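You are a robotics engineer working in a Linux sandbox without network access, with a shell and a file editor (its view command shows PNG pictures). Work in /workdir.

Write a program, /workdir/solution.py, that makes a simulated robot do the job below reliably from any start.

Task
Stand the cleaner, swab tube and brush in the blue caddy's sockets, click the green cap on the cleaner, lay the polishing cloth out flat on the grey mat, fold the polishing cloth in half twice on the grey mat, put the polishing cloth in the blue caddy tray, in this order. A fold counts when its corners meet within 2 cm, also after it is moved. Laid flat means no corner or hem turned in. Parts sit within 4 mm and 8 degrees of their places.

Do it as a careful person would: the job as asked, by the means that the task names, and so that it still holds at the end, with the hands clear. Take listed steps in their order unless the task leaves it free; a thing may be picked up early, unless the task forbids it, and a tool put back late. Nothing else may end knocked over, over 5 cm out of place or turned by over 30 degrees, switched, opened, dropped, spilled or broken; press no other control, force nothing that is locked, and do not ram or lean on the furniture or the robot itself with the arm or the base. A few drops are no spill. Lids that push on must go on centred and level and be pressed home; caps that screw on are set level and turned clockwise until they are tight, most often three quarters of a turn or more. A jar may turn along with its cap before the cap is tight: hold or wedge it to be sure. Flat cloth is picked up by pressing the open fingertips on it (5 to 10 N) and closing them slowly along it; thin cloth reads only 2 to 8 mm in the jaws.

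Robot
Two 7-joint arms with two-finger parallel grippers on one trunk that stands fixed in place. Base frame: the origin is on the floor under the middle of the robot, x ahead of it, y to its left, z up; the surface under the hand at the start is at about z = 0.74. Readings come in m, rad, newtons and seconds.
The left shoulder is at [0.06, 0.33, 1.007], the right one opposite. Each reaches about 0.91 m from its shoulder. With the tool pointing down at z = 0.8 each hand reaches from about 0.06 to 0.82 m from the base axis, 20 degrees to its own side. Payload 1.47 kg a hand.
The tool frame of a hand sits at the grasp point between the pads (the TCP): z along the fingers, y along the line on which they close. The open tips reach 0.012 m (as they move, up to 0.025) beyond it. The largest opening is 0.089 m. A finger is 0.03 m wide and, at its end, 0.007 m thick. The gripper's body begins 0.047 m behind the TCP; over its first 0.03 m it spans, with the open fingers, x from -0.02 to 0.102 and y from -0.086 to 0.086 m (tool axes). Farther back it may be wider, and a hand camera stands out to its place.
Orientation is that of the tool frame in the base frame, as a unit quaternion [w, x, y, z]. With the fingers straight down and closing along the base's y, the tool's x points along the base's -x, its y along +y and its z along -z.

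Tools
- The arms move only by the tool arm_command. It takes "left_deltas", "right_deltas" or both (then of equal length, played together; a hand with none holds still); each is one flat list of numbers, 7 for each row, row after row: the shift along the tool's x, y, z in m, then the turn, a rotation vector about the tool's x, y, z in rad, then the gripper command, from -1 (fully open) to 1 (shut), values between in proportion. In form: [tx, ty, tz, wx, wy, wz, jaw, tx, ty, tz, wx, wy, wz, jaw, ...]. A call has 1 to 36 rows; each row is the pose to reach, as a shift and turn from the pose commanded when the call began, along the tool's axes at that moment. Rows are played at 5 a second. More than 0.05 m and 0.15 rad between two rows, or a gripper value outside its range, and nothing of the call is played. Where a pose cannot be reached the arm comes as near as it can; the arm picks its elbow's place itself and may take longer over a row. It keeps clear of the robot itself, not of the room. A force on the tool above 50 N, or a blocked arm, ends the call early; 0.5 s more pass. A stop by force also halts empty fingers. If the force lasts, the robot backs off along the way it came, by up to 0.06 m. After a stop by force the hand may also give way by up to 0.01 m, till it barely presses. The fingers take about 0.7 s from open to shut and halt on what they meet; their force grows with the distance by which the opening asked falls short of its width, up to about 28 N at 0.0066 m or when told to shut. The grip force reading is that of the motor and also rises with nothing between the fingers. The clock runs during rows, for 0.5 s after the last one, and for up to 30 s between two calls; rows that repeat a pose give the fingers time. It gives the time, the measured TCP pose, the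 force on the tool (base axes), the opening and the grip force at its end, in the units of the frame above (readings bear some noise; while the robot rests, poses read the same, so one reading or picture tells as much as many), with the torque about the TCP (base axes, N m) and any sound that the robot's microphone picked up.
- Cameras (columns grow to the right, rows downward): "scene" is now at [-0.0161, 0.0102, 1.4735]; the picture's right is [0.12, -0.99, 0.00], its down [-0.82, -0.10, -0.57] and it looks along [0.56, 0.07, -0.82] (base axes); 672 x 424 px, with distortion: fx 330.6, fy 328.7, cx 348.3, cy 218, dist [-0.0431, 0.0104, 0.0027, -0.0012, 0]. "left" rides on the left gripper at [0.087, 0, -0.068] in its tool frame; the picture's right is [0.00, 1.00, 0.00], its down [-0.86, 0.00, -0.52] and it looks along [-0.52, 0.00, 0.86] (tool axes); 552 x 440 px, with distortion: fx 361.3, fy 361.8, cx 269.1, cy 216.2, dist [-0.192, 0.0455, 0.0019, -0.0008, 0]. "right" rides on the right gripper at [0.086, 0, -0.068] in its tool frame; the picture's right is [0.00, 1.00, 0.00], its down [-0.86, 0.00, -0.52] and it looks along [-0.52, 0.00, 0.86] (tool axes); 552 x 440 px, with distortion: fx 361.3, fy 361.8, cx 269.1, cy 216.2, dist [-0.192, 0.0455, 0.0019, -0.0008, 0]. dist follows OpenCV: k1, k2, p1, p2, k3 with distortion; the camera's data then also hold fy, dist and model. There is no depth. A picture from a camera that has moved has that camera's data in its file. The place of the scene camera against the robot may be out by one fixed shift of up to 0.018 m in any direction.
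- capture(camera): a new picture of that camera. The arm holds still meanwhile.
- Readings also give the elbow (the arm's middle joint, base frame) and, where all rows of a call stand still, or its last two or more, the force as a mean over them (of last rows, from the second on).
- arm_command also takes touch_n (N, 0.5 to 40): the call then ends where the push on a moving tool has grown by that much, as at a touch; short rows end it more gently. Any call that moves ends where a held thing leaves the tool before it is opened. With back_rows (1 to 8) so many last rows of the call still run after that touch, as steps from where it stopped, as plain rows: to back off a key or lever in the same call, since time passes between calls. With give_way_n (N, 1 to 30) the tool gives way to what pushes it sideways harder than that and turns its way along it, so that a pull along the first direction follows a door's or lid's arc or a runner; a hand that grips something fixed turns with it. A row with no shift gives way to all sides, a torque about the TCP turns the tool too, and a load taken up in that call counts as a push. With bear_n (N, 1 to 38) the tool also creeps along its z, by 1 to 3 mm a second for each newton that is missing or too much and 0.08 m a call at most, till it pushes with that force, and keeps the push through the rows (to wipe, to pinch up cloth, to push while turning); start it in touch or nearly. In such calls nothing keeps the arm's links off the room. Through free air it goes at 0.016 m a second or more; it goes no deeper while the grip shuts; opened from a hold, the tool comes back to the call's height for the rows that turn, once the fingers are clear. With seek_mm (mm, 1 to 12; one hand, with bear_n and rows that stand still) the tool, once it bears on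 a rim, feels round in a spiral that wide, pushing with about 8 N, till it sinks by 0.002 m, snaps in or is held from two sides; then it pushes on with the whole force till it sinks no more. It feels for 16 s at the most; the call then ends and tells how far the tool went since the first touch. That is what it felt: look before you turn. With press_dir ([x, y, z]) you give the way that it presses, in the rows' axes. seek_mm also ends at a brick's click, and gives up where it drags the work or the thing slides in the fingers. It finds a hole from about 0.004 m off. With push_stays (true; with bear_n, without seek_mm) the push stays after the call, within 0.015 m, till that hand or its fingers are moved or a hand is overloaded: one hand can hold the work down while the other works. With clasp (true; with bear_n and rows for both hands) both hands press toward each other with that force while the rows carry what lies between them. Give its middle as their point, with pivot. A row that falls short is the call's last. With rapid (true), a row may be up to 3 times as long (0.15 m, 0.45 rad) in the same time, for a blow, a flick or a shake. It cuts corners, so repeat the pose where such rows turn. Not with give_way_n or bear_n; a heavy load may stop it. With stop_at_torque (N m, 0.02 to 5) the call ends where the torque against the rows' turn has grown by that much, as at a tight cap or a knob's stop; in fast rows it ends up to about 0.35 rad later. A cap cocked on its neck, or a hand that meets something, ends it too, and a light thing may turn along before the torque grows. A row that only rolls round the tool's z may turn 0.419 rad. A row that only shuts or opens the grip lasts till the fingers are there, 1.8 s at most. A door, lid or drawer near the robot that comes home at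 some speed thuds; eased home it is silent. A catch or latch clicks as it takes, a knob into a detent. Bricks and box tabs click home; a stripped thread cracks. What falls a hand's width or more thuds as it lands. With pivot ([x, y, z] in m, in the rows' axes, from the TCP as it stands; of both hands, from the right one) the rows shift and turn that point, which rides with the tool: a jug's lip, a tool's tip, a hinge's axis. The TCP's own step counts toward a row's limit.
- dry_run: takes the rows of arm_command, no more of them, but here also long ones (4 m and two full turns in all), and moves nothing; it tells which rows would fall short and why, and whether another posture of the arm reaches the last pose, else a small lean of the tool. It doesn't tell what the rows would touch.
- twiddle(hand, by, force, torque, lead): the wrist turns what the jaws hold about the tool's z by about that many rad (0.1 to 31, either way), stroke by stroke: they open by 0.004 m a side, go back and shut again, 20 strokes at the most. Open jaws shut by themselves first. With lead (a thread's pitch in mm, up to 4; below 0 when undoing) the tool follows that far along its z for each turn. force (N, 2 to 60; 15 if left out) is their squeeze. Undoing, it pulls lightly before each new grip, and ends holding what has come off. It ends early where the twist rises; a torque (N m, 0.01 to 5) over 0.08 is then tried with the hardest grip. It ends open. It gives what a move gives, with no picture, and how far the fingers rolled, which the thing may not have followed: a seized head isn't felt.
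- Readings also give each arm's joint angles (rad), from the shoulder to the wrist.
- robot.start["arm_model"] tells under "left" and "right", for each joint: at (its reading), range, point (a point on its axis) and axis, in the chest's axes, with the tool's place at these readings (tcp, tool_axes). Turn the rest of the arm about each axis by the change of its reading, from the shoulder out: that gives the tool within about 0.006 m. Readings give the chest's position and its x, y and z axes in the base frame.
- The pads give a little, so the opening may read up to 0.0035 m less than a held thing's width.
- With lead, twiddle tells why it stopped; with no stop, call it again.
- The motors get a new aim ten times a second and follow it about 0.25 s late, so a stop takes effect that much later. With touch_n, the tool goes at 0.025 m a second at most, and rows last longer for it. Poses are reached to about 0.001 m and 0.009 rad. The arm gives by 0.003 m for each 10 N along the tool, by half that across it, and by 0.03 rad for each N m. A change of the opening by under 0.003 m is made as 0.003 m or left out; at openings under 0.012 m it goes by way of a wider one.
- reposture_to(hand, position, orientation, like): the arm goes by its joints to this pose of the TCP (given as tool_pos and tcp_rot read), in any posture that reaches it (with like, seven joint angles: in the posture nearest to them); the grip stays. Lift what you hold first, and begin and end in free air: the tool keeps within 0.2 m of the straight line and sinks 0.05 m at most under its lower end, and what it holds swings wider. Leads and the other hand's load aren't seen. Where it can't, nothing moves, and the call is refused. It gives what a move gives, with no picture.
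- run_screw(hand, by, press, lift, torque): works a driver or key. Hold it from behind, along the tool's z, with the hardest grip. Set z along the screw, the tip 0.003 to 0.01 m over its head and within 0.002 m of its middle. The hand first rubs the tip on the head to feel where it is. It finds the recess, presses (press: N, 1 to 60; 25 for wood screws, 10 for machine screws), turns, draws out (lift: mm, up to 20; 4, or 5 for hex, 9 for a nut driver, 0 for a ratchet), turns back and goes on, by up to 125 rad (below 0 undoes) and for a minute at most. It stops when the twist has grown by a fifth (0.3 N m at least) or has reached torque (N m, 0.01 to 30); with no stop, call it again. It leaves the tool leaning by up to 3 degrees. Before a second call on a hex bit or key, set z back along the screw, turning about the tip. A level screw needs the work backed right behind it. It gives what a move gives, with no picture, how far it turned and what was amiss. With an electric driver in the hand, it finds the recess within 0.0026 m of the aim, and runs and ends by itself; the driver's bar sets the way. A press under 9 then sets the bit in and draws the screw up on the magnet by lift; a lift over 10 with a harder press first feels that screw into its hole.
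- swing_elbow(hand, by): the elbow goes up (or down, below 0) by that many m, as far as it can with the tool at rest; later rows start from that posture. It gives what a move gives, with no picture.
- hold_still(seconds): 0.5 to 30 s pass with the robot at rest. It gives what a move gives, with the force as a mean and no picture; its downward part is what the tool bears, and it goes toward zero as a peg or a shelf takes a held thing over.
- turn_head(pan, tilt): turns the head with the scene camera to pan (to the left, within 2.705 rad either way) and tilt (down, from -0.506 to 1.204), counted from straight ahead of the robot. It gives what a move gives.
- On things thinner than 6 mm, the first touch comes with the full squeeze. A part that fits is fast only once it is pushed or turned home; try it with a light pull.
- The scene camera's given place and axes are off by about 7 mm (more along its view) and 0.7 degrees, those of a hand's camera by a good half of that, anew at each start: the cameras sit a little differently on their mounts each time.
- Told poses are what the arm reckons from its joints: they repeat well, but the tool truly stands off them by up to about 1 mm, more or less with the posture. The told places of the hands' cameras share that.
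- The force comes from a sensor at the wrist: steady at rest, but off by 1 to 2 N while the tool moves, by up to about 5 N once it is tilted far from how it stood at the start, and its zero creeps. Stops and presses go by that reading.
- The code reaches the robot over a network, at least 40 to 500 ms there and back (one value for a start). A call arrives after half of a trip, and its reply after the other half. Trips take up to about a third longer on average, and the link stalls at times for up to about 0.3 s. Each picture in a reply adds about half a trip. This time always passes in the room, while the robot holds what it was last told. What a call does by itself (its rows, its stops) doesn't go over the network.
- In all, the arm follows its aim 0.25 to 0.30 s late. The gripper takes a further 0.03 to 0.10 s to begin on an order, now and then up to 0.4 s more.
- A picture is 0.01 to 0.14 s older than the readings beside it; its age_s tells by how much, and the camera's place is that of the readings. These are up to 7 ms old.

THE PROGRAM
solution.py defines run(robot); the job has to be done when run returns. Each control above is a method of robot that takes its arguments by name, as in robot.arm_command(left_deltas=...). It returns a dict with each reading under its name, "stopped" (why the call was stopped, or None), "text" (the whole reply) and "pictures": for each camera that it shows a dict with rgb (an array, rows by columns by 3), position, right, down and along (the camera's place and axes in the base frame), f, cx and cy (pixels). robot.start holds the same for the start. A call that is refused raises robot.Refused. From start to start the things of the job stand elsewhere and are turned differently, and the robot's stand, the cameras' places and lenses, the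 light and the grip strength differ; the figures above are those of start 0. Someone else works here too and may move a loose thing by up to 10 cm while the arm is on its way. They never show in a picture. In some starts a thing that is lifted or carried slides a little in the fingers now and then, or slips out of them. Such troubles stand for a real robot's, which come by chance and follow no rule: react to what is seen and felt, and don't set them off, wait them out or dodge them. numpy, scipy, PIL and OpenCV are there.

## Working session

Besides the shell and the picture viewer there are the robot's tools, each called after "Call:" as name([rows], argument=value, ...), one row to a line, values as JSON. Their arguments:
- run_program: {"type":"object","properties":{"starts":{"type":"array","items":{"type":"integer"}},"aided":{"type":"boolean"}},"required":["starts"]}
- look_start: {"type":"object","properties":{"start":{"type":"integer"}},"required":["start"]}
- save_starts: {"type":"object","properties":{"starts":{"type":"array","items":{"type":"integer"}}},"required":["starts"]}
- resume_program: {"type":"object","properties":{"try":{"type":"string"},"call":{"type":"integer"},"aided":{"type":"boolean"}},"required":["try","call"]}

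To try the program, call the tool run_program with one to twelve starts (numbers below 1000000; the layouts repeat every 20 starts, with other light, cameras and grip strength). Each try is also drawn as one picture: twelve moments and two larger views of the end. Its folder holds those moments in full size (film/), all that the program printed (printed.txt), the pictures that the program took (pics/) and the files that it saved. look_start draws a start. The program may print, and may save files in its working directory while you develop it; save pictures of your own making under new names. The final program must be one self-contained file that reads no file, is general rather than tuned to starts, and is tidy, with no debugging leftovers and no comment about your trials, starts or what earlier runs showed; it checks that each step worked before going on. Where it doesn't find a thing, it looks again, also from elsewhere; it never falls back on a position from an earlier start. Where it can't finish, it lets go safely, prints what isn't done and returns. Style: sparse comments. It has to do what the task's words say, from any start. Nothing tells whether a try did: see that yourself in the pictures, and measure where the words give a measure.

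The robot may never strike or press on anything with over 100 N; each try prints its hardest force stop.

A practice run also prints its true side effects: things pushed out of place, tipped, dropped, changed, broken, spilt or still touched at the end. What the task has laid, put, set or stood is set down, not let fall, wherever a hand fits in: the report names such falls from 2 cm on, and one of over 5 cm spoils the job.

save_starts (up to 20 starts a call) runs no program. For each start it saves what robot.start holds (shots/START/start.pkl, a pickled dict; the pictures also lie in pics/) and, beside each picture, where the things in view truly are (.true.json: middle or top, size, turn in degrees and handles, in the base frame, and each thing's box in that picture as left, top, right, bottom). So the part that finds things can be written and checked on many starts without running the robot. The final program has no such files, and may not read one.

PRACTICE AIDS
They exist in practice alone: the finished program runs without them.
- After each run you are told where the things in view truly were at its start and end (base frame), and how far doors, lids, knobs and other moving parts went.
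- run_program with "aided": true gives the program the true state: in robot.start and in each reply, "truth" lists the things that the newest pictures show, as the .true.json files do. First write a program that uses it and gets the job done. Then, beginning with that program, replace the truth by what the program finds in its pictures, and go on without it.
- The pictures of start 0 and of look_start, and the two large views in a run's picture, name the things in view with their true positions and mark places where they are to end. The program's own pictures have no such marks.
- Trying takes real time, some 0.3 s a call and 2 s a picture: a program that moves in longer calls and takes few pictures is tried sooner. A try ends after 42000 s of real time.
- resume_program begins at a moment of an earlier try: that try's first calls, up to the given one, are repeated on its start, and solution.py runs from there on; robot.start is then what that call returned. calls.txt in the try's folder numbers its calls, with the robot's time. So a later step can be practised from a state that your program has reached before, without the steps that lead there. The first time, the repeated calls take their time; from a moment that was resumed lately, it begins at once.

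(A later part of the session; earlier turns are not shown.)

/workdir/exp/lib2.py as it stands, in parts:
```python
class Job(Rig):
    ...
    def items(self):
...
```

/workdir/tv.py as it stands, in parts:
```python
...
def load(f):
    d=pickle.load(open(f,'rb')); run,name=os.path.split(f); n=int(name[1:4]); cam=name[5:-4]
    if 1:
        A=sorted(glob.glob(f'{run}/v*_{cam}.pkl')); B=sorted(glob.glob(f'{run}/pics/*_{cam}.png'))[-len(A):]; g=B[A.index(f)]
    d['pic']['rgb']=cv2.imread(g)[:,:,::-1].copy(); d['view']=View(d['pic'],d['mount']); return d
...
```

```bash
cd /workdir && cat src/c_cloth_see.py && cat src/e_cloth.py
```

```text
# ---------------------------------------------------------------- seeing the cloth

CLOTH_SIDE = 0.30


def yellowness(rgb):
    """About 1 on the cloth, 0 elsewhere, and in proportion across its outline."""
    rgb = cv2.GaussianBlur(rgb.astype(np.float32), (0, 0), 0.6)
    red, green, blue = np.moveaxis(rgb, -1, 0)
    excess = np.minimum(red, green) - blue
    sure = (excess > 0.25 * rgb.max(-1) + 4) & (green > 0.68 * red) & (green < 1.2 * red)
    weight = cv2.erode(sure.astype(np.float32), np.ones((3, 3)))
    level = cv2.blur(excess * weight, (9, 9)) / (cv2.blur(weight, (9, 9)) + 1e-6)
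    edge = np.clip(excess / np.maximum(level, 20), 0, 1) * (level > 0)
    return np.maximum(edge, weight)


class Corner:
    """A bend of the outline: its tip, the two edges leaving it, and where they stop running straight."""

    def __init__(self, ring, index):
        arms = [ring[(index + way * np.arange(1, 330)) % len(ring)] for way in (1, -1)]
        middles = [arm[6:36].mean(0) for arm in arms]
        self.edges = [np.linalg.svd(arm[6:36] - m, full_matrices=False)[2][0] for arm, m in zip(arms, middles)]
        self.edges = [e * np.sign(e @ (m - ring[index])) for e, m in zip(self.edges, middles)]
        self.angle = np.degrees(np.arccos(np.clip(self.edges[0] @ self.edges[1], -1, 1)))
        self.inward = unit(self.edges[0] + self.edges[1])
        run = np.linalg.lstsq(np.array([self.edges[0], -self.edges[1]]).T, middles[1] - middles[0], rcond=None)[0]
        self.tip = ring[index]
        self.blunt = np.linalg.norm(middles[0] + run[0] * self.edges[0] - self.tip)
        self.ends = []
        for arm in arms:
            for n in range(12, len(arm), 3):
                if np.abs((arm[6:n] - arm[6]) @ perp(unit(arm[n] - arm[6]))).max() > 0.002 + 0.00002 * n:
                    break
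            self.ends.append(arm[n - 5])
        self.lengths = [np.linalg.norm(end - self.tip) for end in self.ends]
        self.square = 72 < self.angle < 108 and min(self.lengths) > 0.03 and self.blunt < 0.008


class Outline:
    """The cloth's outline on the table top, counter-clockwise in steps of 1 mm."""

    CELL = 0.001

    def __init__(self, view, centre, z):
        self.view, self.z = view, z
        self.grid = plan_grid(centre, 0.4, self.CELL, z)
        plan = view.sample(yellowness(view.rgb), self.grid)
        mask = cv2.morphologyEx((plan > 0.5).astype(np.uint8), cv2.MORPH_OPEN, np.ones((3, 3)))
        contours = cv2.findContours(mask, cv2.RETR_EXTERNAL, cv2.CHAIN_APPROX_NONE)[0]
        contour = max(contours, key=cv2.contourArea, default=np.zeros((1, 1, 2), np.int32))
        self.mask = cv2.drawContours(np.zeros_like(mask), [contour], -1, 1, -1)
        self.area = self.mask.sum() * self.CELL ** 2
        self.corners = []
        if self.area < 0.004:
            return
        self.centre = self.grid[self.mask > 0].mean(0)[:2]
        ring = ndimage.gaussian_filter1d(self.grid[contour[:, 0, 1], contour[:, 0, 0], :2], 1.5, 0, mode="wrap")
        if cv2.contourArea(ring.astype(np.float32), True) < 0:
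            ring = ring[::-1]
        run = np.r_[0, np.cumsum(np.linalg.norm(np.diff(ring, axis=0), axis=1))]
        self.ring = ring = np.stack([np.interp(np.arange(0, run[-1], 0.001), run, c) for c in ring.T], -1)
        before, after = ring - np.roll(ring, 16, 0), np.roll(ring, -16, 0) - ring
        turn = np.arctan2(np.sum(perp(before.T).T * after, 1), np.sum(before * after, 1))
        peaks = (turn == ndimage.maximum_filter1d(turn, 31, mode="wrap")) & (turn > 0.6)
        self.corners = [Corner(ring, i) for i in np.flatnonzero(peaks)]

    def farthest(self, origin):
        return self.ring[np.argmax(np.linalg.norm(self.ring - origin, axis=1))]

    def corner_near(self, xy, within=0.025):
        near = [c for c in self.corners if np.linalg.norm(c.tip - xy) < within]
        return min(near, key=lambda c: np.linalg.norm(c.tip - xy), default=None)

    def hems(self):
        """Pairs of square corners that one whole hem joins."""
        square = [c for c in self.corners if c.square]
        return [(a, b) for a in square for b in square
                if -0.03 < np.linalg.norm(b.tip - a.tip) - CLOTH_SIDE < 0.012
                and min(a.edges[0] @ unit(b.tip - a.tip), b.edges[1] @ unit(a.tip - b.tip)) > 0.96]

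    def box(self):
        """Corners of the smallest rectangle round the outline."""
        return cv2.boxPoints(cv2.minAreaRect(self.ring.astype(np.float32) * 1000)) / 1000.0

    def quad(self):
        """The four outermost points, counter-clockwise from the near right one."""
        box = self.box()
        tips = [self.ring[np.argmax(self.ring @ (unit(box[k] - box[k - 1]) + unit(box[k] - box[k - 3])))]
                for k in range(4)]
        return np.array(sorted(tips, key=lambda p: bearing(p - self.centre)))


# ---------------------------------------------------------------- handling the cloth

PINCH_GAP = 0.036
HOLDING = 0.0007
WRIST_TRAVEL = 2.85


class Spot:
    """Where to pinch, and the direction of the ridge that the pinch raises."""

    def __init__(self, xy, ridge):
        self.xy, self.ridge = np.asarray(xy, float), unit(np.asarray(ridge, float))


def corner_spot(corner):
    return Spot(corner.tip + (0.03 if corner.angle > 72 else 0.04) * corner.inward, corner.inward)


def tip_spot(outline, tip):
    inward = unit(outline.ring[np.linalg.norm(outline.ring - tip, axis=1) < 0.06].mean(0) - tip)
    return Spot(tip + 0.032 * inward, inward)


def hem_spot(corner, k):
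    along = unit(corner.ends[k] - corner.tip)
    inward = perp(along) * (1 - 2 * k)
    return Spot(corner.tip + np.clip(corner.lengths[k] - 0.03, 0.045, 0.11) * along + 0.014 * inward, inward)


class Cloth:
    """The moves that the hands make with the cloth.

    Held cloth is carried through stations (ahead, left, up, swing) in the mat's frame: the place of
    the middle between the fingertips, and how far the held line is turned from lying across the mat.
    """

    def __init__(self, bench):
        self.bench, self.mat = bench, bench.mat
        self.left, self.right = bench.hands
        self.where = self.mat.point(0, 0.2)[:2]
        self.yaws, self.span, self.swing = {}, 0.0, 0.0

    def view(self, hand, where, turn=0.0, slant=0.12, height=0.46):
        aim = lifted(where, self.mat.z)
        yaw = nearest_turn(self.mat.angle + np.pi + turn, hand.easy_yaw(aim))
        self.bench.alone(hand, hand.leaned(hand.viewpoint(aim, height, yaw, slant)))
        return Outline(hand.look(), where, self.mat.z + 0.001)

    def look(self, hand=None):
        for _ in range(3):
            where = self.where
            outline = self.view(hand or (self.left if self.mat.local(where)[1] > -0.15 else self.right), where)
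            if not outline.corners:
                raise Unfinished("the cloth is not in sight")
            self.where = outline.centre
            if np.abs(self.where - where).max() < 0.06:
                break
        return outline

    def grip_pose(self, hand, spot, swing, stations, partner=None, gap=PINCH_GAP):
        """The pose for a pinch, with a yaw that lets the wrist follow the stations."""
        def cost(yaw):
            strain = max([abs(yaw - hand.easy_yaw(spot.xy))] + [
                abs(yaw - swing + s[3] - hand.easy_yaw(self.mat.point(s[0], s[1] + 0.12 * hand.side * bool(partner))))
                for s in stations])
            facing = -heading(yaw) @ unit(partner.xy - spot.xy) if partner else 0
            return strain + 9 * (strain > WRIST_TRAVEL) + 1.3 * facing
        yaw = min(bearing(spot.ridge) + np.pi * np.arange(-3, 4), key=cost)
        return hand.tips_at(lifted(spot.xy, self.mat.z), yaw, gap, limit=0.645)

    def pinch(self, poses):
        """Press the open fingertips on the cloth, close them slowly and lift a little."""
        def above(hand, up, aside=0.0):
            pose = poses[hand]
            return hand.leaned(hand.at(pose, xy=pose[:2] + aside * hand.side * self.mat.left, z=pose[2] + up), 0.645)
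        if len(poses) == 1:
            hand, = poses
            stop = self.bench.alone(hand, above(hand, 0.1), above(hand, 0.008))
        else:
            stop = self.bench.move({h: [self.bench.raised(h), above(h, 0.13, 0.06), above(h, 0.06), above(h, 0.008)]
                                    for h in poses})
        if stop:
            log('STOP', stop)
            return False
        closing = [1] * 7 + [0.83, 0.67, 0.5, 0.33, 0.17, 0, 0, 0]
        self.bench.move({h: [h.at(gap=p[6] * t) for t in closing] for h, p in poses.items()}, bear_n=8)
        self.bench.move({h: [h.at(z=h.position[2] + 0.03)] for h in poses}, step=0.015)
        for hand in poses:
            hand.busy = True
        log('PINCH', [h.width for h in poses])
        return self.holds()

    def holds(self):
        return all(hand.width > HOLDING for hand in self.bench.hands if hand.busy)

    def take_up(self, swing=None):
        """Begin to carry what is pinched."""
        hands = [hand for hand in self.bench.hands if hand.busy]
        line = hands[0].tips[:2] - hands[-1].tips[:2]
        self.span = np.linalg.norm(line)
        self.swing = nearest_turn(bearing(line) - bearing(self.mat.left), 0.0) if swing is None else swing
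        self.yaws = {hand: hand.pose[3] - self.swing for hand in hands}
        return self.mat.local((hands[0].tips + hands[-1].tips) / 2)

    def carry(self, *stations, step=0.04, **options):
        def pose(hand, ahead, left, up, swing):
            aside = hand.side * self.span / 2 * perp(heading(self.mat.angle + swing))
            return hand.tips_at(self.mat.point(ahead, left, up) + lifted(aside, 0), self.yaws[hand] + swing, 0.0)
        stop = self.bench.move({h: [pose(h, *s) for s in stations] for h in self.yaws}, step=step, **options)
        if stop and not options: log('STOP', stop)
        return stop

    def hoist(self, left, up):
        """Lift the cloth with both hands until it hangs across the mat, and pull it taut."""
        start, end = np.r_[self.take_up(), 0.03, self.swing], np.array([-0.1, left, up, 0.0])
        self.span = min(self.span - 0.012, 0.26)
        self.carry(*[np.r_[start + (end - start) * t] + [0, 0, 0.25 * up * np.sin(np.pi * t), 0]
                     for t in (0.2, 0.4, 0.6, 0.8, 1)])
        self.span = 0.42
        self.carry(end, step=0.008, touch_n=2.2)
        self.span = np.linalg.norm(self.left.tips - self.right.tips) - 0.007
        log('SPAN', self.span, self.left.width, self.right.width)

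    def comb(self, left, hang, *onwards):
        """Hang the cloth in front of the table and draw it up over the edge, which straightens its hem."""
        edge = self.bench.edge
        self.carry((edge - 0.03, left, hang + 0.04, 0), (edge - 0.03, left, 0.55 * hang, 0))
        if self.carry((edge + 0.03, left, 0.48 * hang, 0), *onwards, step=0.025):
            self.carry(onwards[-1], step=0.025)

    def lay(self, left, hang, end):
        self.comb(left, hang, (end - 0.15, left, 0.2 * hang, 0), (end - 0.03, left, 0.013, 0), (end, left, 0.004, 0))

    def release(self, gap=0.04):
        hands = [hand for hand in self.bench.hands if hand.busy]
        if hands:
            self.bench.move({h: [h.at(gap=gap * t) for t in (0.25, 0.5, 0.75, 1, 1)]
                             + [h.at(gap=gap, z=h.position[2] + 0.02)] for h in hands})
        for hand in hands:
            hand.busy = False

    def pinch_pair(self, a, b, left=0.0):
        """Pinch two spots, each with the hand that suits it."""
        def share(pair):
            spots = dict(zip(self.bench.hands, pair))
            swing = nearest_turn(bearing(pair[0].xy - pair[1].xy) - bearing(self.mat.left), 0.0)
            stations = [(self.bench.edge - 0.03, left, 0, 0), (0.12, left, 0, 0)]
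            poses = {h: self.grip_pose(h, s, swing, stations, spots[self.bench.other(h)]) for h, s in spots.items()}
            return abs(swing) + 6 * max(np.linalg.norm(p[4:6]) for p in poses.values()), poses
        return self.pinch(min(map(share, ((a, b), (b, a))), key=lambda s: s[0])[1])

    def stroke(self, anchor, aim, length):
        """Hold the cloth down at anchor and wipe a fingertip outwards to aim, which turns a flap out."""
        way = unit(aim - anchor)
        hand = self.left if way @ self.mat.left > 0 else self.right
        holder = self.bench.other(hand)
        yaws = bearing(way) + 2 * np.pi * np.arange(-1, 2)
        easy = holder.easy_yaw(anchor)
        yaw = np.clip(min(yaws, key=lambda y: abs(y - easy)), easy - 2.4, easy + 2.4)
        hold = holder.tips_at(lifted(anchor, self.mat.z), yaw, PINCH_GAP, limit=0.645)
        yaw = nearest_turn(bearing(perp(way)), hand.easy_yaw(aim), np.pi)
        start, end = [hand.tips_at(lifted(aim + d * way, self.mat.z + 0.0015), yaw, 0.0, limit=0.645)
                      for d in (-length, 0.018)]
        stop = self.bench.move({
            holder: [self.bench.raised(holder), holder.at(hold, xy=anchor - 0.05 * way, z=hold[2] + 0.1),
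                     holder.at(hold, z=hold[2] + 0.006)],
            hand: [self.bench.raised(hand), hand.leaned(hand.at(start, xy=start[:2] + 0.05 * way, z=start[2] + 0.1)),
                   hand.at(start, z=start[2] + 0.03)]})
        if stop:
            log('STOP', stop)
            return
        holder.grip([PINCH_GAP] * 6, bear_n=12, push_stays=True)
        hand.go(start, start, end, step=0.015)
        self.bench.move({h: [h.at(z=h.position[2] + 0.04)] for h in self.bench.hands})

    def press(self, lines, force=3.0, seconds=0.0):
        """Press each hand's shut fingers on the start of its line and slide them to its end."""
        def pose(hand, k, up):
            a, b = lines[hand]
            yaw = nearest_turn(bearing(perp(b - a)), hand.easy_yaw(a), np.pi)
            return hand.tips_at(lifted(lines[hand][k], self.mat.z + up), yaw, 0.0, limit=0.645)
        if len(lines) == 1:
            hand, = lines
            stop = self.bench.alone(hand, pose(hand, 0, 0.08), pose(hand, 0, 0.008))
        else:
            stop = self.bench.move({h: [self.bench.raised(h), pose(h, 0, 0.08), pose(h, 0, 0.008)] for h in lines})
        if stop:
            log('STOP', stop)
            return
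        low = 0.001 - 0.0003 * force
        self.bench.move({h: [pose(h, 0, 0.003), pose(h, 0, low), pose(h, 0, low), pose(h, 1, low)] for h in lines}, step=0.01)
        if seconds:
            self.bench.call("hold_still", seconds=seconds)
        self.bench.move({h: [h.at(z=h.position[2] + 0.04)] for h in lines})


class Spreading(Cloth):
    """From a heap to a flat square."""

    def draw_out(self, spot):
        """Hang the cloth from one spot and lay it out at full length. The left hand keeps hold."""
        pose = self.grip_pose(self.left, spot, 0.0, [])
        if not self.pinch({self.left: pose}):
            return False
        self.take_up(pose[3] - nearest_turn(self.mat.angle, self.left.easy_yaw(self.mat.centre), np.pi))
        here = self.mat.local(self.left.tips)
        self.carry((*here, 0.3, self.swing), (-0.03, -0.12, 0.43, 0), (-0.03, -0.12, 0.43, 0))
        self.carry((-0.03, -0.12, 0.4, 0), (-0.03, -0.07, 0.365, 0), (-0.03, 0.26, 0.03, 0), (-0.03, 0.29, 0.015, 0), step=0.025)
        self.where = self.mat.point(-0.03, 0.05)[:2]
        return self.holds()

    def tail_spot(self, outline, head):
        """A point on a hem near the end opposite head, well off the line between the two."""
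        tail = outline.farthest(head)
        line = unit(tail - head)
        options = [hem_spot(c, k) for c in outline.corners for k in (0, 1)
                   if np.linalg.norm(c.tip - tail) < 0.03 and c.lengths[k] > 0.05]
        options = [s for s in options if np.linalg.norm(s.xy - head) > 0.2]
        return max(options, key=lambda s: abs((s.xy - head) @ perp(line)), default=tip_spot(outline, tail))

    def open_up(self, spot):
        """Lay the cloth so that its lowest corners come out."""
        if self.draw_out(spot):
            outline = self.view(self.right, self.mat.point(-0.02, 0.0)[:2]); log('SEE tail')
            if outline.corners:
                tail = self.tail_spot(outline, self.left.tips[:2])
                pose = self.grip_pose(self.right, tail, 0.0, [(self.bench.edge, 0.04, 0, 0)], Spot(self.left.tips[:2], (1, 0)))
                if self.pinch({self.right: pose}):
                    self.hoist(0.04, 0.33)
                    self.lay(0.04, 0.26, 0.1)
                    self.where = self.mat.point(0.0, 0.04)[:2]
        self.release()

    def lay_by_hem(self, a, b):
        """Hang the cloth from two neighbouring corners and lay it on the mat."""
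        if self.pinch_pair(corner_spot(a), corner_spot(b)):
            flipped = perp(self.left.tips[:2] - self.right.tips[:2]) @ a.inward < 0
            log('FLIP', flipped)
            self.hoist(0.0, 0.31)
            self.lay(0.0, 0.27, 0.085 if flipped else 0.12)
            self.where = self.mat.centre
        self.release()

    def hem_cost(self, hem):
        a, b = hem
        far = max(min(np.linalg.norm(c.tip - h.shoulder[:2]) for h in self.bench.hands) for c in hem)
        return (1 - abs(self.mat.left @ unit(a.tip - b.tip)) + 60 * max(a.blunt, b.blunt)
                + 20 * max(far - 0.7, 0) + (abs(a.angle - 90) + abs(b.angle - 90)) / 100)

    def turned_in(self, outline, hem):
        """Where the two corners opposite this hem should be, for those that are not there."""
        a, b = hem
        inward = perp(unit(b.tip - a.tip))
        missing = []
        for corner, k in ((a, 1), (b, 0)):
            side = unit(corner.ends[k] - corner.tip) if corner.lengths[k] > 0.12 else inward
            place = corner.tip + (CLOTH_SIDE - 0.005) * unit(side if side @ inward > 0.95 else inward)
            found = outline.corner_near(place, 0.035)
            if not (found and found.angle < 108 and found.blunt < 0.008
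                    and np.linalg.norm(found.tip - corner.tip) > CLOTH_SIDE - 0.024):
                missing.append(place)
        return missing

    def turn_out(self, outline, hem, missing):
        middle = (hem[0].tip + hem[1].tip) / 2
        inward = perp(unit(hem[1].tip - hem[0].tip))
        for place in missing:
            if len(missing) == 2:
                self.stroke(middle + 0.035 * inward, place + 0.018 * unit(sum(missing) - 2 * place), 0.125)
            else:
                self.stroke(place + 0.29 * unit(middle + CLOTH_SIDE / 2 * inward - place), place, 0.125)

    def smooth(self, outline):
        """Draw the wrinkles out along both diagonals."""
        tips = outline.quad()
        for pair in sorted((tips[0::2], tips[1::2]), key=lambda p: -np.linalg.norm(p[0] - p[1])):
            a, b = sorted(pair, key=lambda p: -p @ self.mat.left)
            way = unit(a - b)
            self.press({self.left: (a - 0.045 * way, a - 0.012 * way), self.right: (b + 0.045 * way, b + 0.012 * way)})

    def is_flat(self, outline, share):
        tips = outline.quad()
        corners = [outline.corner_near(tip, 0.012) for tip in tips]
        return (outline.area > share * CLOTH_SIDE ** 2
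                and all(c and c.angle < 108 and c.blunt < 0.008 for c in corners)
                and np.linalg.norm(tips - np.roll(tips, 1, 0), axis=1).min() > CLOTH_SIDE - 0.02
                and np.abs(self.mat.local(outline.ring)).max() < MAT_SIDE / 2 + 0.015)

    def spread(self):
        wiped = smoothed = 9
        laid_from = 0.0
        for _ in range(24):
            outline = self.look()
            hems = sorted(outline.hems(), key=self.hem_cost)
            q = outline.quad(); gaps('area %.4f' % outline.area, [(int(c.angle), int(1000 * c.blunt), [int(100 * l) for l in c.lengths]) for c in outline.corners if c.angle < 125], len(hems), np.round(1000 * np.linalg.norm(q - np.roll(q, 1, 0), axis=1)))
            if self.is_flat(outline, 0.9 if smoothed else 0.93):
                return outline
            if _tm.time() - _T0 > BUDGET: break
            open_ = hems and outline.area > 0.7 * CLOTH_SIDE ** 2
            hem = min(hems, key=lambda h: len(self.turned_in(outline, h)) + 0.1 * self.hem_cost(h), default=None)
            missing = self.turned_in(outline, hem) if open_ else []
            if missing and wiped < 2:
                wiped += 1; log('ACT wipe', missing)
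                self.turn_out(outline, hem, missing)
            elif open_ and not missing and smoothed < 2:
                smoothed += 1; log('ACT smooth')
                self.smooth(outline)
            elif hems and (open_ or outline.area > laid_from + 0.008):
                wiped, smoothed, laid_from = 0, 0, outline.area; log('ACT hem')
                self.lay_by_hem(*hems[0])
            else:
                wiped, smoothed, laid_from = 9, 9, 0.0; log('ACT open')
                self.open_up(tip_spot(outline, outline.farthest(outline.centre)))
        raise Unfinished("the cloth is not laid flat")


class Folding(Spreading):
    """Each fold lifts the cloth by its middle line, so that both halves hang alike."""

    def corner_heights(self, outline):
        """The corners in space, from this picture and a second one from the side."""
        second = self.view(self.left, outline.centre, np.pi / 2, 0.45, 0.42)
        points = []
        for tip, other in zip(outline.quad(), second.quad()):
            rays = [(o.view.origin, unit(lifted(p, o.z) - o.view.origin)) for o, p in ((outline, tip), (second, other))]
            across = [np.eye(3) - np.outer(ray, ray) for _, ray in rays]
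            points.append(np.linalg.solve(sum(across), sum(a @ origin for a, (origin, _) in zip(across, rays))))
        return np.array(points)

    def fold_once(self, tips):
        a, b = (tips[0] + tips[1]) / 2, (tips[2] + tips[3]) / 2
        across = unit(b - a)
        spots = Spot(a + INSET * across, perp(tips[1] - tips[0])), Spot(b - INSET * across, perp(tips[2] - tips[3]))
        if self.pinch_pair(*spots):
            self.hoist(0.0, 0.19)
            self.lay(0.0, 0.15, 0.04)
            self.where = self.mat.point(-0.03, 0)[:2]
        self.release(0.03)

    def fold_again(self, outline, under):
        """The half on side under (1 left, -1 right) ends at the bottom, and the fold towards the tray."""
        tips = outline.quad()
        spot = Spot(tips.mean(0), perp(tips[2] + tips[3] - tips[0] - tips[1]))
        yaw = nearest_turn(bearing(spot.ridge), np.pi, np.pi)
        if self.pinch({self.left: self.left.tips_at(lifted(spot.xy, self.mat.z), yaw, GAP2)}):
            self.take_up(yaw - self.mat.angle - np.pi + under * np.pi / 2)
            self.carry((*self.mat.local(spot.xy), 0.17, self.swing), step=0.025)
            arc = [(-0.13 + 0.135 * np.sin(t), 0.03 + 0.14 * np.cos(t), 0.06 - 0.012 * t, -t) for t in np.linspace(0, np.pi / 2, 7)]
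            self.comb(0.17, 0.15, *arc, (0.005, -0.08, 0.015, -np.pi / 2), (0.005, -0.11, 0.008, -np.pi / 2))
            self.where = self.mat.point(0, -0.05)[:2]
        self.release(0.03)

    def stow(self, outline, tray):
        """One finger pins the stack while the other pushes its fold up against it; then draw it into the tray."""
        hand, tips = self.right, outline.quad()
        fold = (tips[0] + tips[1]) / 2
        out = -perp(unit(tips[1] - tips[0]))
        yaw = nearest_turn(bearing(perp(out)), -np.pi, np.pi)

        def pose(gap, up):
            return hand.tips_at(lifted(fold + (0.004 - PINCH_GAP + gap / 2) * out, self.mat.z + up), yaw, gap, -0.08 * out, 0.645)
        self.bench.alone(hand, pose(PINCH_GAP, 0.08), pose(PINCH_GAP, 0.008))
        hand.grip([PINCH_GAP] * 7, bear_n=8)
        low = hand.tips[2] - self.mat.z - 0.002
        hand.go(*[pose(gap, low) for gap in np.r_[np.linspace(PINCH_GAP, 0, 9), 0, 0]])
        hand.go(hand.at(z=self.mat.z + 0.05), step=0.015)
        hand.busy = True; log('PINCH', hand.width)
        if self.holds():
            self.take_up(yaw - self.mat.angle + np.pi)
            ahead, left = self.mat.local(tray) - [0.01, 0]
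            self.carry((ahead, left + 0.15, 0.045, 0), (ahead, left + 0.03, 0.045, 0), (ahead, left - 0.053, 0.015, 0), step=0.025)
            self.where = tray
        self.release(0.045)
```

```bash
cd /workdir && cat exp/items.py; cat tc.py tv.py tools_m.py; ls runs | tail -30; cat shots/0/pics/*scene*.true.json | head -c 3500
```

```text
def quick_items(j):
    h, z0 = j.right, j.mat.z
    tray = np.array(TRUTH['blue caddy tray']['top'])[:2]
    for name, dy, grip_z, wid, syaw in (('screen cleaner', 0.0665, 0.062, 0.034, -np.pi), ('swab tube', -0.002, 0.060, 0.028, -1.5 * np.pi), ('dust brush', -0.0645, 0.060, 0.023, -1.5 * np.pi), ('cleaner cap', 0.0665, 0.031, 0.029, -np.pi)):
        s = tray + [0.128, dy]; lean = 0.0; cap = name == 'cleaner cap'
        while h.stretch(np.r_[s, z0 + (0.16 if cap else 0.12), syaw, -lean * heading(syaw), 0]) > 0.635 and lean < 0.4: lean += 0.05
        p = np.array(TRUTH[name]['centre'])[:2]
        others = [np.array(TRUTH[n]['centre'])[:2] - p for n in ('screen cleaner', 'swab tube', 'dust brush', 'cleaner cap') if n != name and n in TRUTH]
        def clear(yaw): return min([np.hypot(max(abs(o @ heading(yaw)) - 0.015, 0), max(abs(o @ perp(heading(yaw))) - 0.05, 0)) for o in others] + [0.05]) - 0.002 * abs(yaw - syaw)
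        yaw = max(h.easy_yaw(p) + np.linspace(-1.9, 1.9, 39), key=clear)
        top = h.at(xy=p, z=z0 + 0.15, yaw=yaw, tilt=-lean * heading(yaw), gap=wid + 0.025)
        h.go(h.at(z=max(h.position[2], z0 + 0.17)), top); h.look()
        p = np.array(TRUTH[name]['centre'])[:2]; top[:2] = p
        h.go(top, h.at(top, z=z0 + grip_z)); h.grip([wid + 0.01, wid + 0.003, wid - 0.004, 0, 0]); hz = h.position[2] - z0
        over = h.at(xy=s, z=z0 + hz + (0.109 if cap else 0.038), yaw=syaw, tilt=-lean * heading(syaw))
        h.go(h.at(z=z0 + hz + 0.125), h.at(over, xy=s - [0.08, 0], z=z0 + hz + 0.125), h.at(over, z=over[2] + 0.015), over)
        h.look(); tray = np.array(TRUTH['blue caddy tray']['top'])[:2]; over[:2] = tray + [0.128, dy]
        h.go(over)
        h.go(h.at(over, z=z0 + hz + (0.06 if cap else -0.002)), step=0.004, touch_n=4)
        d = h.position[2] - z0 - hz; log('SEAT', name, d)
        if cap: h.grip([0] * 12, bear_n=30); h.go(h.at(z=h.position[2] + 0.002))
        elif d > 0.008:
            r = h.grip([0] * 6, bear_n=10, seek_mm=4); log('SEEK', h.position[2] - z0 - hz, h.position[:2] - tray)
        h.grip([wid + 0.012] * 3); h.go(h.at(z=z0 + 0.16))
    h.go(h.leaned(h.viewpoint(lifted(tray + [0.05, 0], z0), 0.3, -np.pi, 0.2))); h.look()
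    log('ITEMS', [np.array(TRUTH[n]['centre']) - np.r_[TRUTH['blue caddy tray']['top'][:2], 0] for n in ('screen cleaner', 'swab tube', 'dust brush', 'cleaner cap')])
    j.park(h)
    return tray
import sys,re
from tv import *
def seen(run):
    out=[]
    for l in open(run+'/log.txt'):
        m=re.match(r'\[(\d+)\] SEE',l)
        if m: out+=glob.glob(f'{run}/v{int(m.group(1)):03d}_*.pkl')
    return out
if __name__=='__main__':
    cols=int(sys.argv[1]); half=float(sys.argv[2]); res=float(sys.argv[3]); first=int(sys.argv[4]); ims=[]
    for r in sys.argv[5:]:
        row=[topim(load(f),None,half,res,label=f.split('start')[-1][:-4]) for f in seen(r)[first:first+cols]]
        ims+=row+[np.zeros((2,2,3),np.uint8)]*(cols-len(row))
    montage(ims,'/workdir/tmp/m.png',cols)
import sys,glob,pickle,os
sys.path.insert(0,'/workdir/src')
from a_core import *
from tools_m import montage
def load(f):
    d=pickle.load(open(f,'rb')); run,name=os.path.split(f); n=int(name[1:4]); cam=name[5:-4]
    if 1:
        A=sorted(glob.glob(f'{run}/v*_{cam}.pkl')); B=sorted(glob.glob(f'{run}/pics/*_{cam}.png'))[-len(A):]; g=B[A.index(f)]
    d['pic']['rgb']=cv2.imread(g)[:,:,::-1].copy(); d['view']=View(d['pic'],d['mount']); return d
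def topim(d,c=None,half=0.22,res=0.0015,mark=True,label=''):
    v=d['view']; t=d['truth'].get('polishing cloth')
    if c is None: c=t['centre'] if t else v.on_plane([276,200],0.74)
    n=int(2*half/res); a,b=np.meshgrid(np.arange(n),np.arange(n))
    im=v.sample(v.rgb,np.stack([c[0]+half-b*res,c[1]+half-a*res,np.full(a.shape,0.742)],-1))[:,:,::-1].copy()
    if t and mark:
        for k,Q in enumerate(t['own_corners']):
            P=v.on_plane(v.project(Q),0.742); q=(int(round((c[1]+half-P[1])/res)),int(round((c[0]+half-P[0])/res)))
            cv2.circle(im,q,2,(0,0,255),1); cv2.putText(im,'%d:%d'%(k,round(1000*(Q[2]-0.74))),(q[0]+4,q[1]),0,0.35,(0,0,255),1)
    cv2.putText(im,label,(3,12),0,0.4,(255,0,0),1)
    return im
if __name__=='__main__':
    cols=int(sys.argv[1]); half=float(sys.argv[2]); res=float(sys.argv[3])
    montage([topim(load(f),None,half,res,label=f.split('start')[-1][:-4]) for f in sys.argv[4:]],'/workdir/tmp/m.png',cols)
import sys, cv2, numpy as np
def montage(files, out, cols=3, scale=1.0, label=True):
    ims=[]
    for f in files:
        im=cv2.imread(f) if isinstance(f,str) else f
        if scale!=1: im=cv2.resize(im,None,fx=scale,fy=scale,interpolation=cv2.INTER_AREA if scale<1 else cv2.INTER_CUBIC)
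        if label and isinstance(f,str): cv2.putText(im,f.split('/')[-1][:-4],(4,14),0,0.5,(0,0,255),1)
        ims.append(im)
    H=max(i.shape[0] for i in ims); W=max(i.shape[1] for i in ims)
    rows=(len(ims)+cols-1)//cols
    M=np.zeros((rows*H,min(cols,len(ims))*W,3),np.uint8)
    for k,i in enumerate(ims): M[k//cols*H:k//cols*H+i.shape[0],k%cols*W:k%cols*W+i.shape[1]]=i
    cv2.imwrite(out,M)
if __name__=='__main__':
    montage(sys.argv[3:],'/workdir/tmp/m.png',int(sys.argv[1]),float(sys.argv[2]))
013_start2
014_start2
015_start2
016_start2
017_start2
018_start2
019_start0
019_start1
019_start10
019_start11
019_start18
019_start3
019_start4
019_start5
019_start6
019_start7
019_start8
019_start9
020_start0
020_start10
020_start13
020_start14
020_start15
020_start17
020_start18
020_start19
020_start2
020_start5
020_start6
020_start7
{"time_s": 0.0, "things": [{"name": "screen cleaner", "centre": [0.37, -0.151, 0.791], "size": [0.034, 0.034, 0.102], "yaw": -142.0, "tilt": 0, "foot_top_z": [0.74, 0.842], "box": [428, 241, 450, 271]}, {"name": "swab tube", "centre": [0.369, -0.209, 0.779], "size": [0.028, 0.028, 0.078], "yaw": -95.0, "tilt": 0, "foot_top_z": [0.74, 0.818], "box": [453, 246, 475, 272]}, {"name": "dust brush", "centre": [0.379, -0.258, 0.79], "size": [0.023, 0.023, 0.1], "yaw": -109.0, "tilt": 0, "foot_top_z": [0.74, 0.84], "box": [474, 242, 497, 269]}, {"name": "cleaner cap", "centre": [0.378, -0.349, 0.754], "size": [0.029, 0.029, 0.029], "yaw": -97.0, "tilt": 0, "foot_top_z": [0.74, 0.769], "box": [511, 258, 528, 275]}, {"name": "polishing cloth", "centre": [0.536, 0.263, 0.756], "corners": [[0.454, 0.215, 0.745], [0.521, 0.166, 0.746], [0.641, 0.323, 0.753], [0.534, 0.364, 0.761]], "top_z": 0.797, "own_corners": [[0.495, 0.224, 0.741], [0.555, 0.179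, 0.755], [0.592, 0.328, 0.743], [0.468, 0.287, 0.741]], "lies_open": 0.27, "box": [244, 163, 316, 221]}, {"name": "grey mat", "top": [0.52, 0.04, 0.74], "size": [0.36, 0.36], "yaw": -90.0}, {"name": "blue caddy tray", "top": [0.525, -0.265, 0.744], "size": [0.194, 0.194], "yaw": -90.0}, {"name": "cleaning caddy", "centre": [0.553, -0.265, 0.756], "size": [0.2, 0.256, 0.032], "yaw": -90.0, "tilt": 0, "foot_top_z": [0.74, 0.772], "box": [436, 165, 524, 251]}, {"name": "bench supply", "centre": [0.546, -0.53, 0.81], "size": [0.11, 0.179, 0.14], "yaw": -90.0, "tilt": 0, "foot_top_z": [0.74, 0.88], "box": [546, 158, 643, 246]}]}
```

```bash
cd /workdir && cat > tmp/jj.py <<'E'
import glob,pickle,numpy as np,sys
np.set_printoptions(precision=1,suppress=True,linewidth=220)
for r in sorted(glob.glob('runs/019_*')):
    J=[pickle.load(open(f,'rb'))['state'] for f in sorted(glob.glob(r+'/v*.pkl'))]
    for s in ('left','right'):
        A=np.array([j[s+'_joint angles'] for j in J])
        print(r[5:],s[0],'j1',A[:,0].min().round(1),A[:,0].max().round(1),'j2',A[:,1].min().round(1),A[:,1].max().round(1),'j3',A[::max(1,len(A)//16),2])
E
python tmp/jj.py; python - <<'E'
import pickle
d=pickle.load(open('/workdir/shots/0/start.pkl','rb'))
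for j in d['arm_model']['left']['joints'] if 'joints' in d['arm_model']['left'] else d['arm_model']['left'].items(): print(j)
E
```

```text
019_start0 l j1 -0.2 0.7 j2 -0.6 0.5 j3 [ 0.4  0.3 -0.6 -0.6 -0.6 -0.6 -0.6 -0.6 -0.6 -0.4 -0.1  0.2  0.3 -0.   0.   0.2]
019_start0 r j1 -0.3 2.7 j2 -1.0 0.8 j3 [-0.4 -0.4 -0.1 -0.2 -1.2 -0.8 -0.9 -1.1 -1.5 -0.8 -0.4 -0.6 -0.5 -0.   0.4  0.8]
019_start1 l j1 -0.2 0.8 j2 -0.6 0.6 j3 [ 0.5  0.3 -0.5 -0.5 -0.5 -0.5 -0.5 -0.5 -0.5 -0.2  0.   0.   0.3  0.4  0.5  0.2  0.6  0.6  0.5  0.8]
019_start1 r j1 -2.5 2.6 j2 -0.8 0.9 j3 [-0.6 -0.6 -0.2 -0.3 -1.1 -2.3 -0.9 -0.7 -1.1 -0.4 -0.7 -0.3 -0.  -0.   0.2  1.1  2.3  2.4  2.5  2.4]
019_start10 l j1 0.1 0.8 j2 -0.6 0.7 j3 [ 0.5  0.4 -0.4 -0.4 -0.4 -0.4 -0.4 -0.4 -0.4 -0.2  0.1  0.3  0.1  0.3  0.4  0.5  0.3  0.3]
019_start10 r j1 -2.5 0.4 j2 -1.0 0.8 j3 [ 0.1  0.1  0.8  0.6  0.3 -0.1 -0.2  0.1 -0.   0.6  0.1  0.5  1.2  0.7  0.8  0.5  0.6  2.4]
019_start11 l j1 0.2 0.9 j2 -0.6 0.4 j3 [ 0.3  0.1 -0.7 -0.7 -0.7 -0.7 -0.7 -0.7 -0.7 -0.6 -0.3 -0.7 -0.4 -0.4 -0.6 -0.5 -0.4]
019_start11 r j1 -0.0 1.6 j2 -1.0 0.8 j3 [-0.4 -0.4 -0.2 -0.2 -0.9 -0.8 -0.7 -0.6 -0.9 -0.7 -0.3  0.2 -0.2 -0.2  0.4 -0.   0.1]
019_start18 l j1 0.4 1.2 j2 -0.8 0.7 j3 [-0.1 -0.2 -0.9 -0.9 -0.9 -0.9 -0.9 -0.9 -0.9 -1.  -0.9 -0.8 -0.7 -0.6 -0.6 -0.5]
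019_start18 r j1 -0.1 1.3 j2 -0.6 1.1 j3 [-0.4 -0.4 -0.3 -0.3 -0.7 -0.8 -0.9 -0.8 -0.7 -0.6 -0.2  0.1  0.5  0.5  0.6  0.6]
019_start3 l j1 -0.2 0.8 j2 -0.6 0.4 j3 [ 0.4  0.3 -0.5 -0.5 -0.5 -0.5 -0.5 -0.5 -0.5 -0.4  0.1  0.3 -0.   0.   0.4  0.5  0.3]
019_start3 r j1 -1.1 0.6 j2 -1.0 0.4 j3 [ 0.1  0.1  0.6  0.5 -0.  -0.3 -0.2 -0.2  0.   0.7  0.3  0.7  1.1  1.1  0.5  0.6  1.1]
019_start4 l j1 -0.0 0.8 j2 -0.7 0.4 j3 [ 0.3  0.2 -0.7 -0.7 -0.7 -0.7 -0.7 -0.7 -0.7 -0.5 -0.4 -0.   0.   0.1  0.3  0.3  0.4]
019_start4 r j1 -2.3 1.4 j2 -0.8 0.8 j3 [-0.4 -0.4 -0.2 -0.2 -0.6 -0.7 -0.8 -0.8 -1.3 -0.5  0.1 -0.1  0.1  2.4  2.5  2.4  2.5]
019_start5 l j1 0.1 0.8 j2 -0.7 0.4 j3 [ 0.4  0.3 -0.5 -0.5 -0.5 -0.5 -0.5 -0.5 -0.5 -0.2  0.1  0.3  0.4  0.5 -0.1  0.3  0.4]
019_start5 r j1 -2.1 1.2 j2 -0.9 1.0 j3 [-0.5 -0.5 -0.1 -0.2 -0.5 -0.4 -0.6 -0.8 -0.9 -0.7 -0.5 -0.2  0.1 -0.2  0.6  0.   2.3]
019_start6 l j1 0.0 0.8 j2 -0.7 0.4 j3 [ 0.3  0.2 -0.7 -0.7 -0.7 -0.7 -0.7 -0.7 -0.7 -0.5 -0.3 -0.1 -0.   0.1 -0.1 -0. ]
019_start6 r j1 -1.2 2.6 j2 -1.1 0.7 j3 [-0.4 -0.4 -0.1 -0.2 -1.1 -0.8 -0.8 -1.  -1.5 -0.9 -0.6 -0.4 -0.2  0.1  0.8  1.4]
019_start7 l j1 0.2 0.9 j2 -0.7 0.6 j3 [ 0.2  0.3  0.1 -0.2 -0.8 -0.8 -0.8 -0.8 -0.8 -0.8 -0.8 -0.8 -0.8 -0.8 -0.8 -0.8 -0.8 -0.6 -0.6 -0.4 -0.5 -0.4 -0.5 -0.3 -0.4 -0.2 -0.2 -0.3 -0.1 -0.3  0. ]
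019_start7 r j1 -1.6 3.0 j2 -1.0 1.0 j3 [-0.4 -0.4 -0.4 -0.4 -0.2  0.  -0.2 -0.6 -1.5 -2.3 -1.  -0.9 -2.  -0.8 -0.8 -0.6 -0.9 -0.7 -0.6 -0.3  0.  -0.   0.4  0.2  0.7  0.7  0.7  1.7  0.8  1.5  0.8]
019_start8 l j1 0.3 0.8 j2 -0.7 0.4 j3 [ 0.3  0.2 -0.7 -0.7 -0.7 -0.7 -0.7 -0.7 -0.7 -0.6 -0.3 -0.3 -0.2 -0.3 -0.2 -0.1  0.1]
019_start8 r j1 -2.3 2.7 j2 -0.8 0.8 j3 [-0.4 -0.4 -0.1 -0.2 -1.1 -2.3 -0.9 -0.8 -1.5 -0.5 -0.5 -0.3 -0.1 -0.1  0.2  2.4  2.5]
019_start9 l j1 0.7 3.1 j2 -1.1 0.5 j3 [-0.2 -0.3 -0.9 -0.9 -0.9 -0.9 -0.9 -0.9 -0.9 -1.6 -1.6 -1.6 -1.6 -1.5 -1.6 -1.6 -1.6 -1.5 -1.6 -1.5 -1.6 -1.6 -1.6]
019_start9 r j1 0.2 2.6 j2 -1.0 0.7 j3 [-0.6 -0.6 -0.3 -0.4 -1.3 -0.9 -0.8 -1.1 -1.5 -0.8 -0.8  0.   0.  -0.2 -0.2 -0.2 -0.2 -0.2 -0.2 -0.2 -0.2 -0.2 -0.2]
('at', [0.48136, -0.09006, 0.04503, 1.90799, 0.00384, 1.32296, -2.61695])
('range', [[-3.05433, 3.05433], [-2.02458, 2.05949], [-3.05433, 3.05433], [-0.05236, 3.15905], [-3.05433, 3.05433], [-1.65806, 3.10669], [-3.05433, 3.05433]])
('point', [[0.06, 0.33, 0.0], [0.06, 0.33, 0.0], [0.0366, 0.3422, 0.2918], [0.0818, 0.3159, 0.2965], [0.3854, 0.1397, 0.2879], [0.3854, 0.1397, 0.2879], [0.4513, 0.1015, 0.1909]])
('axis', [[0.0, 0.0, -1.0], [0.4629, 0.8864, 0.0], [0.0797, -0.0416, -0.9959], [0.5022, 0.8647, 0.004], [-0.839, 0.4861, 0.2447], [0.5014, 0.8652, 0.0003], [-0.0007, 0.0001, 1.0]])
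('slides', [False, False, False, False, False, False, False])
('tcp', [0.4514, 0.1015, 0.0411])
('tool_axes', [[-1.0, 0.0005, -0.0007], [0.0006, 1.0, -0.0001], [0.0007, -0.0001, -1.0]])
```

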